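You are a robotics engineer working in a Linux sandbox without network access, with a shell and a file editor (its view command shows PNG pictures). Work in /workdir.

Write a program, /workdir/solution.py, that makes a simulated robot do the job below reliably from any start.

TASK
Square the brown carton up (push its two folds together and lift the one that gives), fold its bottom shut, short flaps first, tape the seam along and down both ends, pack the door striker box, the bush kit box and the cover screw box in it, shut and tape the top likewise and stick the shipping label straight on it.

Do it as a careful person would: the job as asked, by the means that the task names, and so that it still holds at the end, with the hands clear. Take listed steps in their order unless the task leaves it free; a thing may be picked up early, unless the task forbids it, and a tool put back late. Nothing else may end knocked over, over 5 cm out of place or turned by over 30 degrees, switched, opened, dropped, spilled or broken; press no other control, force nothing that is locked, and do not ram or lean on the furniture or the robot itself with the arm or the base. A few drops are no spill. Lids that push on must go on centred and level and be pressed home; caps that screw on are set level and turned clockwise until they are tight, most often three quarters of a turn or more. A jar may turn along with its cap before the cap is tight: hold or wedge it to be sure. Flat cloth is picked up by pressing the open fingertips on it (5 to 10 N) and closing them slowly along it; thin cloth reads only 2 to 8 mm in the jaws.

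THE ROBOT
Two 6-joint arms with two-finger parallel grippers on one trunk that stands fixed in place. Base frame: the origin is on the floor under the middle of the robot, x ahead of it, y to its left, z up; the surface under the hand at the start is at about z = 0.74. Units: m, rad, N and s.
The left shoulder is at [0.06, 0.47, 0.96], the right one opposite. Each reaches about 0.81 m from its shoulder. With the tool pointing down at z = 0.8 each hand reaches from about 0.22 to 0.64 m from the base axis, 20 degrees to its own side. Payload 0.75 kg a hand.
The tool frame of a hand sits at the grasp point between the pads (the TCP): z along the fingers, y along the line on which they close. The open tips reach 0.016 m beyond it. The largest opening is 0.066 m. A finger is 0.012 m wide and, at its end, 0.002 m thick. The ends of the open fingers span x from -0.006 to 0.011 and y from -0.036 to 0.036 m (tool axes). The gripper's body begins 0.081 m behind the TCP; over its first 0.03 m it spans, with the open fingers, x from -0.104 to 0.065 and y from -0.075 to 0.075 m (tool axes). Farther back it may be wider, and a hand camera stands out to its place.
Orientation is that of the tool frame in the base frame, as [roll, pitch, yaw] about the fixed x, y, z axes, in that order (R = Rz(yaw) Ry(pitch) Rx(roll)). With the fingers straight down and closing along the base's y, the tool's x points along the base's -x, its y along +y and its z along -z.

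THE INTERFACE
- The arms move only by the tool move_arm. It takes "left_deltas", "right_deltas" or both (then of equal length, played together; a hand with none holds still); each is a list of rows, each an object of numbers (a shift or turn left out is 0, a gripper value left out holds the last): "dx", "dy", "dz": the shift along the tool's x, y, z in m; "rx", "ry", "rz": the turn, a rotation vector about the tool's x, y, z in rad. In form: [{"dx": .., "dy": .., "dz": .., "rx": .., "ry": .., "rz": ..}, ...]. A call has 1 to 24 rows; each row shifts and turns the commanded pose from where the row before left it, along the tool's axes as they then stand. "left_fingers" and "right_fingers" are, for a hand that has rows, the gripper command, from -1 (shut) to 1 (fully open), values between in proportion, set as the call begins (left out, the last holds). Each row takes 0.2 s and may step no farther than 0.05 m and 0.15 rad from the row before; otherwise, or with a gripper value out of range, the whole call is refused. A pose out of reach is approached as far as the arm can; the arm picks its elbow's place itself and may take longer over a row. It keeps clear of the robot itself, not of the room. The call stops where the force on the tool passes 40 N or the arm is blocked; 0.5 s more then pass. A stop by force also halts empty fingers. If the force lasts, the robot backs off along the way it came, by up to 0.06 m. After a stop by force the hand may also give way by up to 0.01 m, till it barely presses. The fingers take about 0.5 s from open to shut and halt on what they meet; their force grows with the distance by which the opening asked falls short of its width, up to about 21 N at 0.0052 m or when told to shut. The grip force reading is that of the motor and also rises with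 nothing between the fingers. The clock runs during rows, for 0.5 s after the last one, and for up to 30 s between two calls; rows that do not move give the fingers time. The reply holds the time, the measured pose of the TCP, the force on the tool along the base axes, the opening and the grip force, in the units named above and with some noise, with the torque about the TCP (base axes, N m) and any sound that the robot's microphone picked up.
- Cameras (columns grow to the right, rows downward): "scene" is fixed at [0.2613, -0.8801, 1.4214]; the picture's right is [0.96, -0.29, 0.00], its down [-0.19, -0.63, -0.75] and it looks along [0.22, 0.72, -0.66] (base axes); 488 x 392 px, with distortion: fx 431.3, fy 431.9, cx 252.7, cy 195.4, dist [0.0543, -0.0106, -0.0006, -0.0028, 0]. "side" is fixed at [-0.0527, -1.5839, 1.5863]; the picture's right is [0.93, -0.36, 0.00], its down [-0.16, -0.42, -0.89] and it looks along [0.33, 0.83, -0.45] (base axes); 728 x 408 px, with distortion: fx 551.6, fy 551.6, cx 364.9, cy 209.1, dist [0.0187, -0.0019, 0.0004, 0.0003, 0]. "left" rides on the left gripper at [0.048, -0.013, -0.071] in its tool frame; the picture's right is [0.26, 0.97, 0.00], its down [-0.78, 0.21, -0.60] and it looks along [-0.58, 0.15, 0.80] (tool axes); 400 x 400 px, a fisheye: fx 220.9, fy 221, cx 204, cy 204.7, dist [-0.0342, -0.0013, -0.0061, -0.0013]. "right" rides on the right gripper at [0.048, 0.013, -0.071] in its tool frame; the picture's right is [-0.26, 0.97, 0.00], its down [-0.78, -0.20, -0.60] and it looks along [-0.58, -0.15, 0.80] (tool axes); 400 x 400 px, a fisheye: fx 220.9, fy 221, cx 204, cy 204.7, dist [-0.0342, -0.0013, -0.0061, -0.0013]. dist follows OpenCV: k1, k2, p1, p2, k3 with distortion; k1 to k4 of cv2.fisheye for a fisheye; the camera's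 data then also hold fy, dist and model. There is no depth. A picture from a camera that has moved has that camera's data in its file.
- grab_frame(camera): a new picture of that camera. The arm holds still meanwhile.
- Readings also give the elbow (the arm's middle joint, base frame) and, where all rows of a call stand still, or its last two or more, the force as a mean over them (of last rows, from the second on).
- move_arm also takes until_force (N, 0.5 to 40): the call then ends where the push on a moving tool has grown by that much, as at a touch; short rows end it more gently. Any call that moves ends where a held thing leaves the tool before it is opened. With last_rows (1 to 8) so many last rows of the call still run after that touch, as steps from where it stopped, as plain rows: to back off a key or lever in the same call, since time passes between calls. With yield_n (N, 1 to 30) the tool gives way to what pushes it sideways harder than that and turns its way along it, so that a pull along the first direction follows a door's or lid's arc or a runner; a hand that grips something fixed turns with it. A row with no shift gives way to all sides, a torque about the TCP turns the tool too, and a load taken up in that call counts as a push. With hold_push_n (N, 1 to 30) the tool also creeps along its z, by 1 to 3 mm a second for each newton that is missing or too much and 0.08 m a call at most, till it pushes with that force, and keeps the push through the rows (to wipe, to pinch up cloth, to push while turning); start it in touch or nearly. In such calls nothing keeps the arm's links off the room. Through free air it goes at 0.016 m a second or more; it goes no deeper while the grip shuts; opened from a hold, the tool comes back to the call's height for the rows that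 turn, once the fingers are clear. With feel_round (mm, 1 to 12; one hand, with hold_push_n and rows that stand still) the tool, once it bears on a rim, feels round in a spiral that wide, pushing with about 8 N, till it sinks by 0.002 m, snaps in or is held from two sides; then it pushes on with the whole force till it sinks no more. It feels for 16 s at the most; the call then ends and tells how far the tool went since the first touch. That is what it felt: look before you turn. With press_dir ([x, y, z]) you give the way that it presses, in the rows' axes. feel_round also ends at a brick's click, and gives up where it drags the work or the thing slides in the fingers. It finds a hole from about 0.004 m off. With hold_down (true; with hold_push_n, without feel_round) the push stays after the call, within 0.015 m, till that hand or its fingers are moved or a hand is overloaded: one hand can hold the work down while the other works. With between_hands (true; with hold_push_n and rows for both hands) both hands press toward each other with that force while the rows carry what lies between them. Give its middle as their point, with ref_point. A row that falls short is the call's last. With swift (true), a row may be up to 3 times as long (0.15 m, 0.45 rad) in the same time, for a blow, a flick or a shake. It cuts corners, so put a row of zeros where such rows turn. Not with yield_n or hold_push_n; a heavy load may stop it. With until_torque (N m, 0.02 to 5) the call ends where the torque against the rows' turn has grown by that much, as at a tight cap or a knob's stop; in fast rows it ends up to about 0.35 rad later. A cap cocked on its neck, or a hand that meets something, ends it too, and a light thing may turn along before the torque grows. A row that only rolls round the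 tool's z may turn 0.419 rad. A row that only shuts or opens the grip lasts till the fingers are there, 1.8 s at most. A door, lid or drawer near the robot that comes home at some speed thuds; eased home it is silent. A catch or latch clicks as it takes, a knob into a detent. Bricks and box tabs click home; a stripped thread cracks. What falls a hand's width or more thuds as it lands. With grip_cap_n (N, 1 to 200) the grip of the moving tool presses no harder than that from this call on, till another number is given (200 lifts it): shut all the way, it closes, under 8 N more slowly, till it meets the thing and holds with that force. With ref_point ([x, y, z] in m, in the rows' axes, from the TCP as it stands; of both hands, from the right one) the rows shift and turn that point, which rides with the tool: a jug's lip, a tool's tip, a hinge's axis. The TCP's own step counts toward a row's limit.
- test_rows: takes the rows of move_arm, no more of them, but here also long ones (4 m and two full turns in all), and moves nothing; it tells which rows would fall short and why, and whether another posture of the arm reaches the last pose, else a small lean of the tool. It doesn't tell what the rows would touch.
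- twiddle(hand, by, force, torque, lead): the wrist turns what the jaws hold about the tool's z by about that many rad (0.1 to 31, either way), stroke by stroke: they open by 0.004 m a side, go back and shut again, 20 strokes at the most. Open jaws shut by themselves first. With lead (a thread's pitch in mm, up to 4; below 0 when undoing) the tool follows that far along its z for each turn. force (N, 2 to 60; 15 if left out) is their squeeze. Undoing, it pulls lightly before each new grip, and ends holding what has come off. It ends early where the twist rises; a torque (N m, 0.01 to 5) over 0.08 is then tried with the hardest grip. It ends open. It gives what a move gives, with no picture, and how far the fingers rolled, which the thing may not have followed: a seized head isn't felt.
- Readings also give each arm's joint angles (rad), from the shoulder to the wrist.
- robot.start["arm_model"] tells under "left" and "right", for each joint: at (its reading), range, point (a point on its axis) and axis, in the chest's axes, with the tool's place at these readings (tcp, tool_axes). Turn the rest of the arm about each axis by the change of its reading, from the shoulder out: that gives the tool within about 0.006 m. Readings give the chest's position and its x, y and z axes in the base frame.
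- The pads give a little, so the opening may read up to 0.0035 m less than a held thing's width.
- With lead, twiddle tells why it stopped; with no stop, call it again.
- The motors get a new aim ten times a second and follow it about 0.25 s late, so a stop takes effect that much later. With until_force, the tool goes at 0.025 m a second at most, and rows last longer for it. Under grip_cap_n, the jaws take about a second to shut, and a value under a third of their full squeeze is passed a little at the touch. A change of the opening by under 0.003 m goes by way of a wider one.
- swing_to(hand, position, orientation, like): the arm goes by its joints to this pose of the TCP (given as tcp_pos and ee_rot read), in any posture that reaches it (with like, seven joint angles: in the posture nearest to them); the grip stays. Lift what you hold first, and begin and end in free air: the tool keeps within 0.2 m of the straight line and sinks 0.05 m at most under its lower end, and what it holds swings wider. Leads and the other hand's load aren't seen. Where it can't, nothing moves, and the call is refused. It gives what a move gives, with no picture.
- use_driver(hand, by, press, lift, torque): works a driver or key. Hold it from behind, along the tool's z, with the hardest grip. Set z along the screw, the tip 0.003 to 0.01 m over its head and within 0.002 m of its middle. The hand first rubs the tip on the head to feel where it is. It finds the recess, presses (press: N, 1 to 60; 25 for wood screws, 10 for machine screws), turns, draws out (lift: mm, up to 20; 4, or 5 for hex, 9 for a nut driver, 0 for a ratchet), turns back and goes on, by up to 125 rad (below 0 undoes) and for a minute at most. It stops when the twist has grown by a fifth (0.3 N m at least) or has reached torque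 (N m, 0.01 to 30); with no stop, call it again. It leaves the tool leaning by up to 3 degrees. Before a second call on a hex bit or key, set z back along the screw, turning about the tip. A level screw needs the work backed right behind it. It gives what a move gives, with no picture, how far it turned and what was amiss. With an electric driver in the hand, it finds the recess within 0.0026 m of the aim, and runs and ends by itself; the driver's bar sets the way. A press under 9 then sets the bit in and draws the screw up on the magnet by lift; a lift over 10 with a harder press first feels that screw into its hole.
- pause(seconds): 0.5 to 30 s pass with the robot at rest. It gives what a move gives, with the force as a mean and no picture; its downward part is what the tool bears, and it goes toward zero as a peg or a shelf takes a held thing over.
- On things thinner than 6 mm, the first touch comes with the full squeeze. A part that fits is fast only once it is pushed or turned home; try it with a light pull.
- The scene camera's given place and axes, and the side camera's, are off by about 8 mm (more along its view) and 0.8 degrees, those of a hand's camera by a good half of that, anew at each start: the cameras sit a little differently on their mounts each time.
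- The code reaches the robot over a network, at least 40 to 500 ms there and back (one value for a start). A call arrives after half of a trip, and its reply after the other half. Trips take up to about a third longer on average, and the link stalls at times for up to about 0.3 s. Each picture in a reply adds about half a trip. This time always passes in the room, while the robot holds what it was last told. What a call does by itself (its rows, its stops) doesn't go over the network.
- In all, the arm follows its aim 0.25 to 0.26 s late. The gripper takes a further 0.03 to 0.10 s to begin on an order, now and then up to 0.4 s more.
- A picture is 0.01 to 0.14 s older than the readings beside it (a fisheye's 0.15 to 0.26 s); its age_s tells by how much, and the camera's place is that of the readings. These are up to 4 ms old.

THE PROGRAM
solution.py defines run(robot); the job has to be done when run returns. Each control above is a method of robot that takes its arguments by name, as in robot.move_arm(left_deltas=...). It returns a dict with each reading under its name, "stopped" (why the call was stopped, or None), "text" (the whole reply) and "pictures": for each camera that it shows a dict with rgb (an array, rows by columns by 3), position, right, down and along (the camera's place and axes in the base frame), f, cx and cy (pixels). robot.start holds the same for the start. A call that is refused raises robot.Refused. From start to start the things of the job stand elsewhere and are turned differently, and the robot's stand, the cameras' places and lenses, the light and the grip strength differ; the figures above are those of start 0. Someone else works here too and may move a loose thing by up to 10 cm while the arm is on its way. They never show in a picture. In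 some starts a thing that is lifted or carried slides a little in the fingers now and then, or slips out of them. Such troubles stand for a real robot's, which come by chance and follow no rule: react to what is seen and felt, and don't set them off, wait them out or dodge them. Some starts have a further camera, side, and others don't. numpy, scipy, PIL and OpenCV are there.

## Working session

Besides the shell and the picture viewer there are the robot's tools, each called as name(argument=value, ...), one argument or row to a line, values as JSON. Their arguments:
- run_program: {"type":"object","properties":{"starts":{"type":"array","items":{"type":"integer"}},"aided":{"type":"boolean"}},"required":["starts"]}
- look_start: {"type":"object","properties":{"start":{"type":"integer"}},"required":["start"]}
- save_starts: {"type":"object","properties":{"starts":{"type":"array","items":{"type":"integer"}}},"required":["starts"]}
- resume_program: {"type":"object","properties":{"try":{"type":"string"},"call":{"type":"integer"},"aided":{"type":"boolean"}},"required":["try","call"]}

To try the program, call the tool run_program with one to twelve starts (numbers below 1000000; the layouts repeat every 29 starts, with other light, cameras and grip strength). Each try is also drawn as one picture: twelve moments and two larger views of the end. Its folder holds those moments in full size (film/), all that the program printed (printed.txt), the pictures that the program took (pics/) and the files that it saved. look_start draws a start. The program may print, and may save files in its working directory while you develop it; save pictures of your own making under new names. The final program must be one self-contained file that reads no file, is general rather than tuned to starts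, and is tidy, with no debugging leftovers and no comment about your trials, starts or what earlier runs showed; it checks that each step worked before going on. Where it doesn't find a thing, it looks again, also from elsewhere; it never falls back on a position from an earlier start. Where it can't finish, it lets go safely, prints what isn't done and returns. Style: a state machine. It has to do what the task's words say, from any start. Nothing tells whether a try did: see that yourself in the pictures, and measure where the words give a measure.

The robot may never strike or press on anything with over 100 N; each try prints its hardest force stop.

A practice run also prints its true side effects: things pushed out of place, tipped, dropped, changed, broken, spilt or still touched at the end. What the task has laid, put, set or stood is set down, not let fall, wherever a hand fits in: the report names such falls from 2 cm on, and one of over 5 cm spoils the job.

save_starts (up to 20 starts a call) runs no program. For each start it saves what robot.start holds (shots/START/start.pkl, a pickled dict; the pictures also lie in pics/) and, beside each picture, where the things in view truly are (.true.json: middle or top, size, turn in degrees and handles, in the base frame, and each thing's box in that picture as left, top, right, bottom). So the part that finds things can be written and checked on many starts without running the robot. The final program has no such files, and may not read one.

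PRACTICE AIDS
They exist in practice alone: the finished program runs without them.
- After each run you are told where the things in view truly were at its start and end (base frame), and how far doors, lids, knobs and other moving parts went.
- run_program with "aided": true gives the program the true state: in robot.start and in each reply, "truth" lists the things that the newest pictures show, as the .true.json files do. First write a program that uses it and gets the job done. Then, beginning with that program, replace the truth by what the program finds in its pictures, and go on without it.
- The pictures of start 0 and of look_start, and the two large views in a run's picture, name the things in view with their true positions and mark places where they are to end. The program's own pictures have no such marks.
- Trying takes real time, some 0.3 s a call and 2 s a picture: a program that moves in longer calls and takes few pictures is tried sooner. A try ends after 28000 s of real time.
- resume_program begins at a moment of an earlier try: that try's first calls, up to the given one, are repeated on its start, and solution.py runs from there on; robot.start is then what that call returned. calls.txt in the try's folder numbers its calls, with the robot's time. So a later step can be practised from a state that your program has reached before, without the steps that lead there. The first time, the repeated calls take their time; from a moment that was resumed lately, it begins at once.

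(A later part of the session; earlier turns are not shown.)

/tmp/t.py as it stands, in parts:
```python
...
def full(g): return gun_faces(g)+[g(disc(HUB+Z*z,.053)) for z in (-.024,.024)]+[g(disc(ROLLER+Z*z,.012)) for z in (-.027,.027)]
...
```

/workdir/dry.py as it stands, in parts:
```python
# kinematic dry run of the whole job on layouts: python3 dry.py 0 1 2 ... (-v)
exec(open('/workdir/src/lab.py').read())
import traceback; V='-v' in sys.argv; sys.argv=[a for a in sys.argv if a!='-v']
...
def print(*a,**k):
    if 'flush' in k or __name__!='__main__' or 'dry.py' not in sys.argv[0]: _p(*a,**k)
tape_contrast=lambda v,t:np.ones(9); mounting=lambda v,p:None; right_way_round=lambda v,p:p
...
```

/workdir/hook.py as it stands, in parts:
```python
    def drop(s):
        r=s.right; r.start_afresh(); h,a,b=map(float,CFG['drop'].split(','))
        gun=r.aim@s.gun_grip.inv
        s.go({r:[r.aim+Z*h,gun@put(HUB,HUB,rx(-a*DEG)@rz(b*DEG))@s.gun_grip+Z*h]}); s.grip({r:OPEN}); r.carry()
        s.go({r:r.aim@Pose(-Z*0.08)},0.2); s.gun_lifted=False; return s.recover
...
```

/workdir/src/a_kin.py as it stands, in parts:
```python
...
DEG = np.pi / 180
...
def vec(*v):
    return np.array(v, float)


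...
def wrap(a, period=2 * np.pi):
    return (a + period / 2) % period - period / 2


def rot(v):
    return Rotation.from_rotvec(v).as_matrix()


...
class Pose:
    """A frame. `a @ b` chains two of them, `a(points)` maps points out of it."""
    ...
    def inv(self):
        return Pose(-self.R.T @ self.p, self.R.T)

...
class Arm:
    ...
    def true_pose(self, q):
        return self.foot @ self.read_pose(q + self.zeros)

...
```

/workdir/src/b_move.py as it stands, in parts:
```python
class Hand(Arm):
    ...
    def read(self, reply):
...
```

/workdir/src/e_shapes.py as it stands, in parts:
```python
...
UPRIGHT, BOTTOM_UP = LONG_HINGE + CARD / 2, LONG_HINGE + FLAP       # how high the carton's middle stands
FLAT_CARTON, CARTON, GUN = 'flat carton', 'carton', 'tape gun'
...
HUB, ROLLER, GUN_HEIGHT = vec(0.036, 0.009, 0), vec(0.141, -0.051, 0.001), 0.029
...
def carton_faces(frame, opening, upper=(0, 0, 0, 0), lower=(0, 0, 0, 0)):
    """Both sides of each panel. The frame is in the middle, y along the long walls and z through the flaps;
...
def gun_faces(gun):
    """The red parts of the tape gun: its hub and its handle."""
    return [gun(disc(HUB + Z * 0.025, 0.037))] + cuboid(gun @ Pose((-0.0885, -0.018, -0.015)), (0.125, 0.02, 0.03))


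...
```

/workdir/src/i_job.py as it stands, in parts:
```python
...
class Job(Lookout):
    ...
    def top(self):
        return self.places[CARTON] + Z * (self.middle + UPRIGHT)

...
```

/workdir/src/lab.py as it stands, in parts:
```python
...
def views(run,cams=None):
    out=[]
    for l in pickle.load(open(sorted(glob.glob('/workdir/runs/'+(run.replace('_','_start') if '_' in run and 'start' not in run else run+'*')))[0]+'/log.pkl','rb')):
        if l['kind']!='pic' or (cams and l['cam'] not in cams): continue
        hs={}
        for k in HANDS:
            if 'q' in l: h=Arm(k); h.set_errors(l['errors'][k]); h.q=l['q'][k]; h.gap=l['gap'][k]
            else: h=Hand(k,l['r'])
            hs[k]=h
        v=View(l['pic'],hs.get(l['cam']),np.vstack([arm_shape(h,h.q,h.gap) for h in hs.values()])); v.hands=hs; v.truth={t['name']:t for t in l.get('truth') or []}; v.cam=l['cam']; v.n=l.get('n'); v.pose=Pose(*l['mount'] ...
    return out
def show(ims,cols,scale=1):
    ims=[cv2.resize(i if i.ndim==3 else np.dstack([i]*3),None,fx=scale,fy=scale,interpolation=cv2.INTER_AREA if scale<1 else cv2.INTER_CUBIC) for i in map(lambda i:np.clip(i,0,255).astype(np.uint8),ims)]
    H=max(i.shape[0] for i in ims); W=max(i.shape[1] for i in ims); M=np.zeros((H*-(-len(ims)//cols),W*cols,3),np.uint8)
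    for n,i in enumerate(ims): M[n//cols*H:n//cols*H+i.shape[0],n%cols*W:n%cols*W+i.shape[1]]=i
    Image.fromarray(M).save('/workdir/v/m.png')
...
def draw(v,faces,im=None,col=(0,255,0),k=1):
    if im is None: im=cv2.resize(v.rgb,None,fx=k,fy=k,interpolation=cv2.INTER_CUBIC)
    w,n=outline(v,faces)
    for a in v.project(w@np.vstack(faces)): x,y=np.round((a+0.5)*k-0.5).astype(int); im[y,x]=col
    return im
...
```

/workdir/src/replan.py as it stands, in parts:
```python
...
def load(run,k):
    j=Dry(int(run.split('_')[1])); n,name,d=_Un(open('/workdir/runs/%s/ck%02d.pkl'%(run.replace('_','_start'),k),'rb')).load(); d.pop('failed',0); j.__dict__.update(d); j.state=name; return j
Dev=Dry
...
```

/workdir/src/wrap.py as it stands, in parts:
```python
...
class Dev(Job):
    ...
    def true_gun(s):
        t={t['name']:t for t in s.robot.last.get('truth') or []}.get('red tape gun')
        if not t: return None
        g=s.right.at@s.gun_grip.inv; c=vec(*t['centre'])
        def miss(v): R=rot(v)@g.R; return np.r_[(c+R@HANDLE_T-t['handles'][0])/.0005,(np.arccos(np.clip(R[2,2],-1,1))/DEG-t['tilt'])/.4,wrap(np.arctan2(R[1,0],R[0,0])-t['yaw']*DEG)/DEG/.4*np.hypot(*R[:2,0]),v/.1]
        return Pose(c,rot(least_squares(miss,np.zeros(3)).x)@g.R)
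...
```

View /workdir/v/m.png

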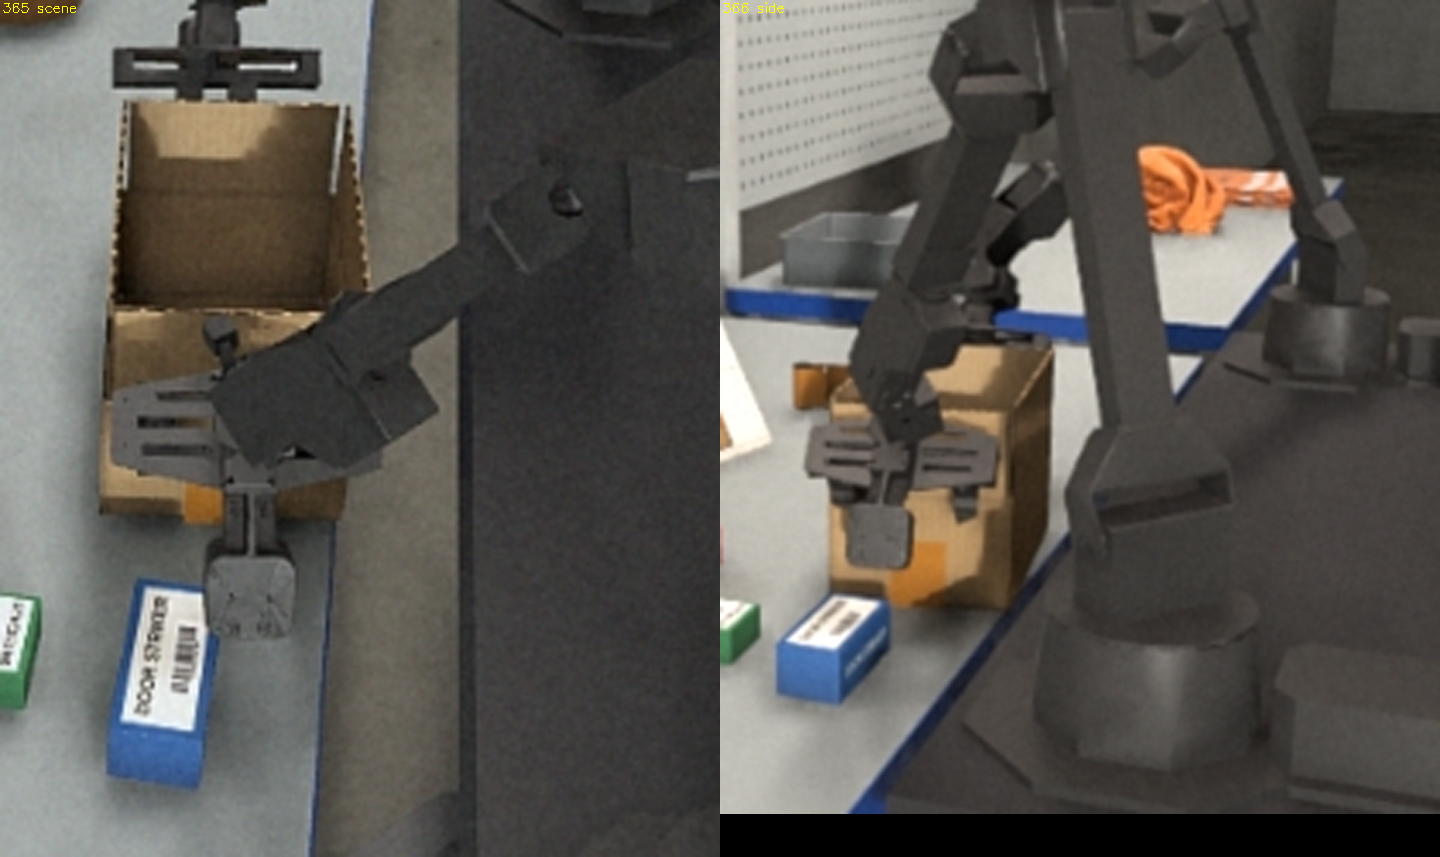

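```bash
cd /workdir; export OMP_NUM_THREADS=1 OPENBLAS_NUM_THREADS=1; grep -l "" runs/0[6-9]*/out.txt | wc -l; grep "^  #.*passed its limit" runs/0[6-9]*/out.txt | cut -c1-170; ./tapes.py 096; cat tlog.py
```

```text
83
runs/077_start36/out.txt:  #299 L360 l(370,192,870)e(3,-59,-27)F(-2,0,2)g66.0 r(370,-192,870)e(2,62,-26)F(0,-2,1)g65.7 stopped in row 5 (left hand): the force on the tool
runs/083_start44/out.txt:  #439 L653 r(466,-546,852)e(294,40,-36)F(-8,2,0)g22.0 stopped in row 4 (right hand): the force on the tool passed its limit at 40 N (the reading
runs/086_start55/out.txt:  #128 L359 l(445,23,816)e(218,182,-8)F(0,0,-1)g0.0 stopped (left hand): the force on the tool passed its limit at 40 N (the readings are from af
runs/096_start77/out.txt:  #364 L402 l(313,190,872)e(5,-60,-40)F(0,0,0)g65.9 r(367,-190,872)e(-10,62,-42)F(0,0,-1)g3.8 stopped in row 24 (left hand): the force on the too
#!/usr/bin/env python3
# tlog.py RUN_start : one compact line per taping attempt (true roller x,y,z; in-hand rot; gap)
import sys,re
for a in sys.argv[1:]:
    o=[]
    for l in open('/workdir/runs/%s/out.txt'%a.replace('_','_start')):
        m=re.match(r'   (\w+) +\((.*?)\) (?:true\((.*?)\) rot\((.*?)\))? F\(.*\) g([\d.]+) *(.*)',l)
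        if m:
            t,b,tr,r,g,h=m.groups()
            if t=='grasp': o.append('\n%s g%s'%(a[4:],g)); continue
            o.append('%s[%s|%s|%s]%s'%({'roll':''}.get(t,t),tr or '~'+b,r or '',g,'r'*h.count('rip')+'S'*h.count('snap')))
        elif re.match(r'\w*(tape|gun)\w*: ',l): o.append('!!'+l.split(':')[0])
        elif re.match(r'\[\d+\] (turn_over|put_gun)',l): o.append('OK')
    print(' '.join(o)[1:])
```

View /workdir/v/m.png

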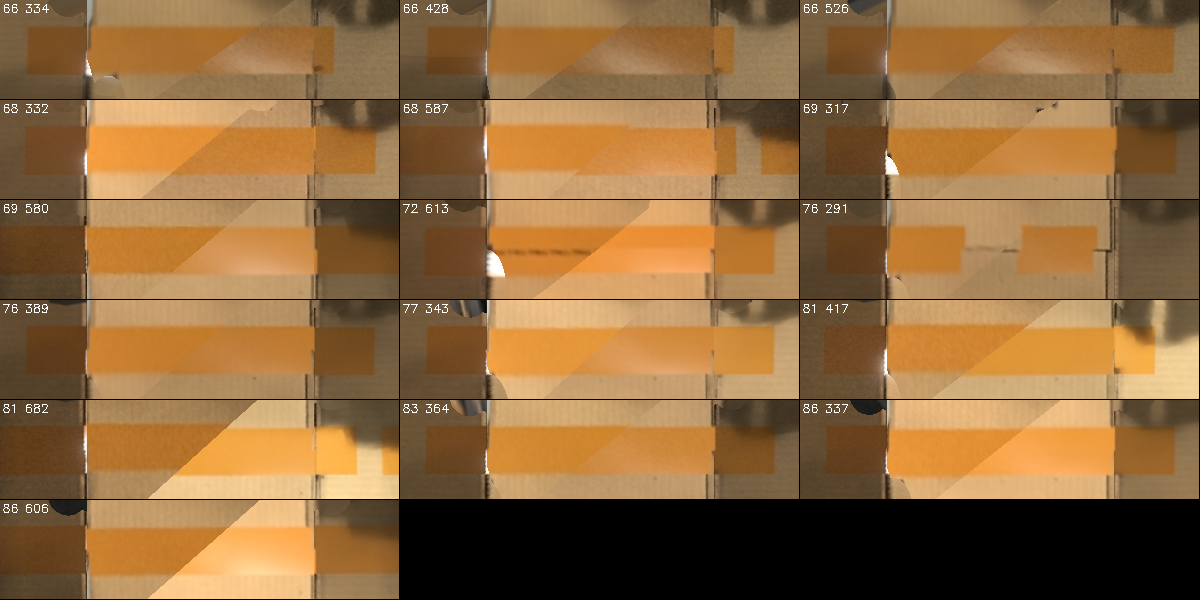

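```bash
cd /workdir; ./tlog.py 096_66 096_68 096_76 096_81 096_86
```

```text
66 g21.6 up[-1,-190,-32|3,1,1|21.6] [6,-129,-49|4,1,1|21.6]r [6,-128,-10|3,1,2|21.8]rr [6,-133,-10|3,1,2|21.8]rr land[7,-100,12|6,1,1|21.6] [5,-6,12|5,0,1|21.6]rrr [5,96,12|5,0,1|21.6]rrr round[8,124,-14|8,1,0|21.6] [7,124,-18|9,1,0|21.6]r [9,126,-61|8,0,-1|21.8]r [11,133,-64|9,0,-3|22.1]rS [6,149,-58|8,0,-2|22.1]rS !!lay_gun_down !!check_tape 
66 g21.6 up[-5,-193,-28|4,0,1|21.6] [0,-129,-47|4,0,1|21.6] [2,-129,-49|4,0,1|21.6] [2,-129,-48|4,0,1|21.6] [1,-129,-49|4,0,2|21.6] [0,-129,-49|4,0,2|21.6] [1,-129,-49|4,-1,2|21.6] [-1,-129,-51|4,-1,2|21.6] !!tape_near_end !!check_tape 
66 g21.6 up[6,-197,-23|3,1,1|21.6] [5,-129,-49|3,1,1|21.6] [6,-128,-48|3,0,1|21.6] [5,-128,-49|2,0,1|21.6]r [7,-130,-12|3,1,2|21.8]rr [6,-133,-12|3,1,2|21.8]rr land[6,-101,12|6,0,1|21.6] [0,-7,13|2,-1,0|21.6]rrr [1,94,12|2,-1,1|21.6]rrr round[3,124,-9|5,0,1|21.6] [5,125,-11|6,0,0|21.6]r [9,123,-56|6,-1,-2|22.1]rr [11,128,-56|5,0,-6|23.0]rrS [11,139,-50|5,0,-5|23.0]rrS OK 
66 g21.6 up[-8,-293,-25|0,0,1|21.6] [-4,-224,-50|0,1,2|21.6]r [-3,-224,-12|-1,0,3|21.8]rr [-4,-227,-10|-1,0,3|21.8]rr land[-11,-191,11|2,-1,1|21.6] [-13,-97,11|1,-1,1|21.6]rrr [-10,7,11|0,-1,1|21.6]rrr round[-6,29,-6|1,1,2|21.6] [-7,29,-7|1,1,0|21.6]r [-7,30,-48|1,0,-1|21.6]rr [-8,34,-55|1,0,-4|22.4]rrrSS [-7,48,-46|2,1,-4|22.7]rrrSS OK
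68 g21.8 up[2,-194,-26|2,0,1|21.8] [2,-128,-46|0,0,1|21.8] [4,-129,-44|0,0,1|21.8] [2,-127,-45|0,0,1|21.8] [2,-128,-47|0,0,2|21.8]r [5,-128,-33|1,0,10|23.6]rr [3,-132,-29|1,0,9|23.8]rr land[1,-93,12|1,-1,0|21.8] [1,-1,13|0,-1,0|21.8]rrr [3,99,12|1,-1,0|21.8]rrr round[1,131,-9|1,-1,0|21.8] [4,125,-16|1,-1,-1|22.1] [8,124,-67|1,-1,-5|23.2] [2,144,-60|1,-1,-5|23.2] round[4,133,-5|-2,-1,0|23.2] [6,124,-15|-2,-1,-1|23.4]r [8,124,-68|-2,-1,-6|25.0]rr [8,131,-55|-2,-1,-6|25.0]rr [12,133,-55|-2,-1,-6|25.0]rr [4,173,-52|-1,-1,-6|25.0]rr [3,201,-51|-2,-1,-6|24.8]rr [2,242,-51|-1,-1,-6|24.8]rrS [3,254,-51|-1,-1,-6|24.8]rrS OK 
68 g21.8 up[0,-192,-27|2,0,1|21.8] [1,-129,-45|1,0,1|21.8]r [0,-129,-26|0,-1,8|23.4]rr [1,-132,-26|0,0,8|23.4]rr land[-4,-94,12|4,-1,0|21.8] [-2,-3,12|6,-2,0|21.8]rrr [-4,101,12|4,-2,0|21.8]rrr round[4,128,-5|1,-1,1|21.8] [4,124,-12|2,-1,-1|22.1]r [4,125,-60|2,-2,-5|22.9]r [8,133,-59|2,-2,-7|23.6]rS [1,159,-53|1,-2,-7|23.6]rS !!check_tape 
68 g21.8 up[1,-192,-26|1,0,1|21.8] [4,-129,-44|2,0,1|21.8]r [2,-128,-37|0,0,10|23.9]rrrSS [3,-130,-34|0,0,10|24.0]rrrSS land[-2,-90,12|3,-2,0|21.8] [-5,0,12|2,-3,0|21.8]rrr [-6,104,11|2,-3,0|21.8]rrr round[3,128,-8|1,-1,0|21.8] [3,125,-15|1,-1,-2|22.1] [5,124,-62|1,-1,-5|23.2] [3,143,-58|1,-1,-6|23.2] round[2,132,-6|-2,-1,0|23.2] [4,124,-18|-1,0,-2|23.8]r [6,125,-66|-1,0,-6|25.0]rrrS OK
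76 g21.6 up[-1,-190,-29|4,2,1|21.6] [14,-128,-44|3,2,1|21.6] [14,-128,-43|3,2,1|21.6] [15,-128,-44|4,2,1|21.6] [14,-128,-45|3,2,1|21.6] [16,-128,-45|4,2,1|21.6] [14,-129,-46|4,2,2|21.6] [15,-130,-51|4,2,4|22.3]r [11,-129,-15|3,1,4|22.3]rr [11,-132,-14|3,1,4|22.3]rr land[15,-92,12|6,1,1|21.6] [14,-1,12|4,1,1|21.6]r [16,105,12|5,1,0|21.6]rrS !!tape_seam !!check_tape 
76 g21.6 up[0,-190,-28|3,1,1|21.6] [9,-129,-45|4,1,1|21.6] [9,-129,-45|3,1,1|21.6] [9,-129,-46|3,1,1|21.6] [10,-129,-47|3,1,2|21.6]r [11,-129,-5|3,1,1|21.6]rr [10,-135,-5|3,1,2|21.6]rr land[9,-100,12|4,1,1|21.6] [6,-7,13|1,0,0|21.6]rrr [9,96,12|4,1,0|21.6]rrr round[10,124,-1|5,1,1|21.6] [9,124,-10|4,1,0|21.6]r [11,125,-54|5,0,-1|21.6]rr [11,125,-54|5,1,-2|22.1]rrS [12,137,-47|4,1,-2|22.1]rrS OK 
76 g21.6 up[-18,-291,-26|4,2,0|21.6] [-7,-226,-43|4,2,0|21.6] [-7,-226,-44|3,2,0|21.6] [-6,-226,-44|3,2,0|21.6] [-7,-226,-45|3,1,1|21.6] [-5,-226,-45|4,2,1|21.6] [-5,-226,-44|4,2,1|21.6] [-6,-225,-53|3,2,4|22.7] !!tape_near_end !!lay_gun_down 
76 g21.6 up[-16,-291,-29|4,1,1|21.6] [-6,-226,-48|5,2,1|21.6] [-8,-226,-47|4,1,1|21.6] [-8,-226,-47|4,1,1|21.6] [-7,-225,-46|4,2,1|21.6] [-7,-226,-49|4,2,2|21.6] [-9,-226,-58|3,2,5|22.5] [-6,-226,-63|4,2,7|23.1] !!tape_near_end !!lay_gun_down
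81 g21.7 up[2,-195,-25|0,0,1|21.7] [6,-129,-49|1,0,1|21.7]r [5,-129,-27|0,0,7|22.9]rr [4,-131,-27|1,-1,8|22.9]rr land[1,-96,12|-1,0,1|21.7] [2,-4,12|1,0,0|21.7]rrr [2,99,12|0,-1,0|21.7]rrr round[2,128,-3|1,0,1|21.7] [1,124,-8|2,0,-1|22.0]r [5,123,-58|1,0,-4|22.6]rr [7,129,-55|1,0,-6|22.9]rr [8,130,-52|1,0,-5|22.9]rrS [3,154,-45|1,0,-5|22.9]rrS OK 
81 g21.7 up[-1,-189,-23|1,0,1|21.7] [7,-129,-47|0,0,1|21.7]r [8,-129,-17|1,0,5|22.3]rr [8,-135,-16|1,0,5|22.3]rr land[4,-100,12|-2,0,1|21.7] [8,-7,11|1,0,1|21.7]rrr [9,95,11|4,0,1|21.7]rrr round[1,131,-3|0,0,0|21.7] [0,123,-10|0,0,0|21.7]r [0,124,-51|0,0,-1|22.0]rr [2,129,-59|-1,0,-6|23.2]rr [5,131,-55|1,0,-6|23.2]rr [-2,161,-53|-1,0,-6|23.2]rr [-1,191,-53|-1,0,-6|23.2]rr [1,233,-54|0,0,-6|23.2]rrS [2,245,-54|0,0,-7|23.2]rrS OK
86 g21.6 up[3,-192,-27|0,0,0|21.6] [9,-128,-45|0,0,1|21.6]r [11,-128,-11|0,1,3|21.8]rr [11,-130,-8|0,1,3|21.8]rr land[4,-92,13|2,0,0|21.6] [8,-2,11|3,0,1|21.6]rrr [3,105,12|1,-1,0|21.6]rrr round[2,128,-10|0,0,0|21.6] [0,125,-20|1,0,-1|21.6]r [-2,124,-60|1,-1,-1|21.6]rr [-2,126,-59|1,-1,-3|22.1]rrS [-5,141,-52|0,-1,-2|22.1]rrS OK 
86 g21.6 up[-1,-189,-26|0,0,1|21.6] [4,-129,-46|-1,-1,0|21.6] [3,-128,-47|-1,-1,1|21.6] [3,-128,-47|-1,-1,1|21.6] [4,-128,-47|0,-1,2|21.6]r [6,-128,-8|-1,-1,2|21.8]rr [3,-136,-11|0,-1,3|21.8]rr land[8,-98,12|3,0,0|21.6] [10,-8,12|3,0,0|21.6]rrr [10,95,12|3,0,0|21.6]rrr round[2,127,-7|0,0,1|21.6] [0,125,-14|0,0,-1|21.6]r [1,125,-49|0,0,0|21.6]r [0,126,-59|-1,0,-3|22.4]rrrSS [-2,144,-56|-1,0,-4|22.4]rrrSS OK
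```

```bash
cd /workdir; export OMP_NUM_THREADS=1 OPENBLAS_NUM_THREADS=1; cat > near.py <<'E'
# true gun pose relative to the true carton at each near-wall press
exec(open('/workdir/src/lab.py').read())
import re
from scipy.optimize import least_squares
class _Un(pickle.Unpickler):
    def persistent_load(s,n): return globals()[n]
HANDLE_T=vec(-0.0934,-0.0170,0.0000)
def true_gun(t,g):
    c=vec(*t['centre'])
    def miss(v): R=rot(v)@g.R; return np.r_[(c+R@HANDLE_T-t['handles'][0])/.0005,(np.arccos(np.clip(R[2,2],-1,1))/DEG-t['tilt'])/.4,wrap(np.arctan2(R[1,0],R[0,0])-t['yaw']*DEG)/DEG/.4*np.hypot(*R[:2,0]),v/.1]
    return Pose(c,rot(least_squares(miss,np.zeros(3)).x)@g.R)
def episodes(d,state):
    txt=open(d+'/out.txt').read(); L=pickle.load(open(d+'/log.pkl','rb'))
    for m in re.finditer(r'\[(\d+)\] '+state+r' #(\d+)(.*?)(?=^\[\d+\] \w+ #(\d+))',txt,re.S|re.M):
        D=_Un(open(d+'/ck%02d.pkl'%int(m[1]),'rb')).load()[2]
        pics=[l for l in L if int(m[2])<l['n']<=int(m[4]) and l['cam']=='right']
        lines=re.findall(r'^   (?:roll|round|land) .*',m[3],re.M)
        yield D,pics,lines,[l for l in L if l['n']<=int(m[2])]
if __name__=='__main__' and len(sys.argv)>1:
  for r in sys.argv[1:]:
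    for d in sorted(glob.glob('/workdir/runs/%s*'%r)):
        for D,pics,lines,before in episodes(d,'tape_near_end'):
            if not pics: continue
            h=D['right']; top=D['places'][CARTON]+Z*(D['middle']+UPRIGHT); n=next((i for i,l in enumerate(lines) if 'rip' in l),9)
            l=pics[0]; T={t['name']:t for t in l['truth']}; g=h.true_pose(l['q']['right'])@D['gun_grip'].inv
            if 'red tape gun' not in T: continue
            tg=true_gun(T['red tape gun'],g); 
            print(d[-11:].replace('start',''),'top' if D['packed'] else 'bot','n',n,'believed',(top.inv(g(ROLLER))*1e3).round(),(top.R.T@g.R[:,2]/DEG)[1:].round(1),'true',(top.inv(tg(ROLLER))*1e3).round(),(top.R.T@tg.R[:,2]/DEG)[1:].round(1),'psi %.0f'%(np.arcsin((top.R.T@tg.R[:,0])[1])/DEG),'op %.0f'%(D['opening']/DEG))
E
python3 near.py 086 087 088 089 096
```

```text
086_31 bot n 0 believed [   1. -127.  -36.] [ 0.7 -0.3] true [   4. -123.  -35.] [-0.5 -0. ] psi 56 op 92Traceback (most recent call last):
  File "/workdir/near.py", line 22, in <module>
    for D,pics,lines,before in episodes(d,'tape_near_end'):
                               ~~~~~~~~^^^^^^^^^^^^^^^^^^^
  File "/workdir/near.py", line 15, in episodes
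    D=_Un(open(d+'/ck%02d.pkl'%int(m[1]),'rb')).load()[2]
      ~~~~~~~~~~~~~~~~~~~~~~~~~~~~~~~~~~~~~~~~~~~~~~^^
  File "/workdir/near.py", line 6, in persistent_load
    def persistent_load(s,n): return globals()[n]
                                     ~~~~~~~~~^^^
KeyError: 'Dev'
```

```bash
cd /workdir; export OMP_NUM_THREADS=1 OPENBLAS_NUM_THREADS=1; sed -i 's/^HANDLE_T=/Dev=Job\nHANDLE_T=/' near.py; python3 near.py 086 087 088 089 096 2>&1 | sed 's/believed/b/; s/  */ /g'
```

```text
086_31 bot n 0 b [ 1. -127. -36.] [ 0.7 -0.3] true [ 4. -123. -35.] [-0.5 -0. ] psi 56 op 92
Traceback (most recent call last):
 File "/workdir/near.py", line 23, in <module>
 for D,pics,lines,before in episodes(d,'tape_near_end'):
 ~~~~~~~~^^^^^^^^^^^^^^^^^^^
 File "/workdir/near.py", line 16, in episodes
 D=_Un(open(d+'/ck%02d.pkl'%int(m[1]),'rb')).load()[2]
 ~~~~~~~~~~~~~~~~~~~~~~~~~~~~~~~~~~~~~~~~~~~~~~^^
 File "/workdir/near.py", line 6, in persistent_load
 def persistent_load(s,n): return globals()[n]
 ~~~~~~~~~^^^
KeyError: 'Proxy'
```

```bash
cd /workdir; export OMP_NUM_THREADS=1 OPENBLAS_NUM_THREADS=1; python3 - <<'E'
s=open('near.py').read()
s=s.replace("        D=_Un(open(d+'/ck%02d.pkl'%int(m[1]),'rb')).load()[2]\n","        try: D=_Un(open(d+'/ck%02d.pkl'%int(m[1]),'rb')).load()[2]\n        except Exception: continue\n")
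open('near.py','w').write(s)
E
python3 near.py 086 096 2>&1 | sed 's/believed/b/; s/  */ /g'
```

```text
086_31 bot n 0 b [ 1. -127. -36.] [ 0.7 -0.3] true [ 4. -123. -35.] [-0.5 -0. ] psi 56 op 92
086_35 bot n 0 b [ 1. -126. -36.] [ 0.4 -0.1] true [ -3. -123. -33.] [-0.2 -0. ] psi 56 op 92
086_36 bot n 0 b [ -0. -125. -36.] [ 0.1 -0.3] true [ 6. -122. -36.] [1.2 1.1] psi 56 op 92
086_38 bot n 0 b [ -0. -124. -37.] [ 0.1 -0.1] true [ 2. -129. -32.] [-0.1 -0.9] psi 56 op 92
086_44 bot n 0 b [ 1. -125. -36.] [ 0.3 -0.3] true [ 1. -131. -34.] [ 0.8 -1. ] psi 56 op 93
086_45 bot n 0 b [ 0. -123. -35.] [-0.4 0.3] true [ 6. -128. -38.] [5.2 6.9] psi 55 op 93
086_46 bot n 2 b [ -1. -127. -36.] [0.4 0.1] true [ 2. -125. -38.] [ 0.7 -0. ] psi 56 op 92
086_49 bot n 2 b [ 1. -126. -37.] [-0.1 0. ] true [ 0. -128. -40.] [2.4 1.9] psi 54 op 92
086_56 bot n 0 b [ -1. -123. -38.] [-0.2 0.1] true [ -0. -127. -39.] [1.3 2. ] psi 55 op 92
096_66 bot n 0 b [ -1. -124. -47.] [-0.2 0.2] true [ 7. -126. -49.] [3.1 3. ] psi 49 op 92
096_66 bot n 9 b [ -2. -125. -46.] [0.1 0.1] true [ 3. -127. -47.] [2.6 3.1] psi 50 op 93
096_66 bot n 2 b [ 0. -124. -47.] [-0. 0.3] true [ 8. -126. -49.] [2.4 2. ] psi 49 op 93
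096_66 top n 0 b [ 1. -123. -46.] [-0.1 -0.2] true [ 9. -126. -50.] [ 0.5 -1. ] psi 48 op 87
096_68 bot n 3 b [ 1. -123. -46.] [-0.2 -0.2] true [ 2. -129. -46.] [-0.1 0.1] psi 49 op 92
096_68 top n 0 b [ 1. -124. -45.] [ 0.1 -0.1] true [ 1. -129. -45.] [0.7 1.1] psi 49 op 88
096_68 top n 0 b [ 1. -124. -45.] [-0.2 -0.1] true [ 4. -128. -44.] [1. 1.] psi 49 op 88
096_69 bot n 2 b [ -0. -123. -44.] [0.1 0.1] true [ 7. -128. -45.] [3.8 3. ] psi 50 op 92
096_69 top n 0 b [ 1. -126. -45.] [ 0. -0.2] true [ 7. -130. -48.] [5.1 4.9] psi 48 op 88
096_72 bot n 0 b [ 1. -123. -45.] [-0.2 -0.2] true [ 12. -124. -47.] [1.5 1.1] psi 49 op 92
096_72 top n 0 b [ -0. -123. -46.] [-0.5 0.1] true [ 7. -121. -44.] [0.2 1.1] psi 50 op 87
096_76 bot n 6 b [ 1. -124. -43.] [-0.3 -0.2] true [ 17. -128. -44.] [3.3 1.1] psi 49 op 92
096_76 bot n 3 b [ -1. -124. -44.] [-0.2 0. ] true [ 15. -129. -45.] [3.2 1.9] psi 49 op 92
096_76 top n 9 b [ 1. -126. -46.] [ 0.2 -0. ] true [ 19. -128. -43.] [4. 1.9] psi 50 op 88
096_76 top n 9 b [ 2. -128. -43.] [ 0.4 -0.6] true [ 20. -129. -48.] [5.2 1.9] psi 49 op 88
096_77 bot n 2 b [ 2. -128. -47.] [0.5 0.1] true [ 11. -123. -46.] [1. 1.] psi 50 op 93
096_81 bot n 0 b [ 1. -123. -48.] [-0.2 0.2] true [ 3. -120. -49.] [0.2 1.1] psi 49 op 92
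096_81 top n 0 b [ 1. -122. -45.] [-0.2 -0.3] true [ 4. -120. -47.] [ 0. -0.1] psi 48 op 88
096_83 bot n 0 b [ 1. -124. -45.] [ 0.2 -0.1] true [ 7. -122. -44.] [2. 0.9] psi 50 op 92
096_83 top n 3 b [ -1. -125. -46.] [-0.2 -0.1] true [ 2. -123. -46.] [0.7 1.1] psi 49 op 88
096_86 bot n 0 b [ 1. -125. -44.] [ 0.3 -0.2] true [ 10. -124. -45.] [ 0.7 -0. ] psi 49 op 92
096_86 top n 3 b [ -1. -125. -46.] [0. 0.1] true [ 5. -126. -46.] [-0.9 0. ] psi 50 op 88
```

```bash
cd /workdir; export OMP_NUM_THREADS=1 OPENBLAS_NUM_THREADS=1; grep "^\[" runs/096_start76/out.txt | sed -n 8,16p; python3 - <<'E'
exec(open('src/lab.py').read())
V=[v for v in views('096_76',['right']) if v.log['state'] in ('take_gun','tape_near_end','tape_seam','tape_far_end')]
print([(v.n,v.log['state'][-4:]) for v in V])
E
```

```text
[8] fold_long_flaps #167 t306 r288
[9] take_gun #204 t372 r368
[10] tape_near_end #236 t421 r447
[11] tape_seam #257 t438 r482
[12] trouble #276
[13] recover #276 t464 r533
[14] lay_gun_down #276 t464 r533
[15] check_tape #286 t485 r570
[16] trouble #307
[(207, '_gun'), (213, '_gun'), (222, '_gun'), (226, '_gun'), (231, '_gun'), (235, '_gun'), (236, '_gun'), (241, '_end'), (243, '_end'), (245, '_end'), (247, '_end'), (249, '_end'), (251, '_end'), (253, '_end'), (255, '_end'), (257, '_end'), (261, 'seam'), (263, 'seam'), (265, 'seam'), (270, 'seam'), (276, 'seam'), (318, '_gun'), (324, '_gun'), (329, '_gun'), (333, '_gun'), (334, '_gun'), (339, '_end'), (341, '_end'), (343, '_end'), (345, '_end'), (347, '_end'), (349, '_end'), (353, 'seam'), (355, 'seam'), (357, 'seam'), (359, 'seam'), (362, '_end'), (366, '_end'), (368, '_end'), (370, '_end'), (577, '_gun'), (582, '_gun'), (589, '_gun'), (593, '_gun'), (594, '_gun'), (598, '_end'), (600, '_end'), (602, '_end'), (604, '_end'),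 (606, '_end'), (608, '_end'), (610, '_end'), (616, '_end'), (664, '_gun'), (669, '_gun'), (679, '_gun'), (683, '_gun'), (690, '_gun'), (694, '_gun'), (695, '_gun'), (700, '_end'), (702, '_end'), (704, '_end'), (706, '_end'), (708, '_end'), (710, '_end'), (712, '_end'), (718, '_end')]
```

```bash
cd /workdir; export OMP_NUM_THREADS=1 OPENBLAS_NUM_THREADS=1; python3 - <<'E'
import sys; sys.argv=['x']
exec(open('near.py').read())
V={v.n:v for v in views('096_76',['right'])}
D=_Un(open('runs/096_start76/ck10.pkl','rb')).load()[2]
ims=[]
for n in (235,241,261,263,265,362):
    v=V[n]; v.cover=v.cover[:0]
    f=carton_faces(D['places'][CARTON]+Z*D['middle'],D['opening'],np.full(4,np.pi/2))
    im=draw(v,f); im=draw(v,gun_faces(v.hand.true_pose(v.q)@D['gun_grip'].inv),im,(0,255,255)); ims.append(im)
show(ims,3,1.2)
E
```

```text
(no output)
```

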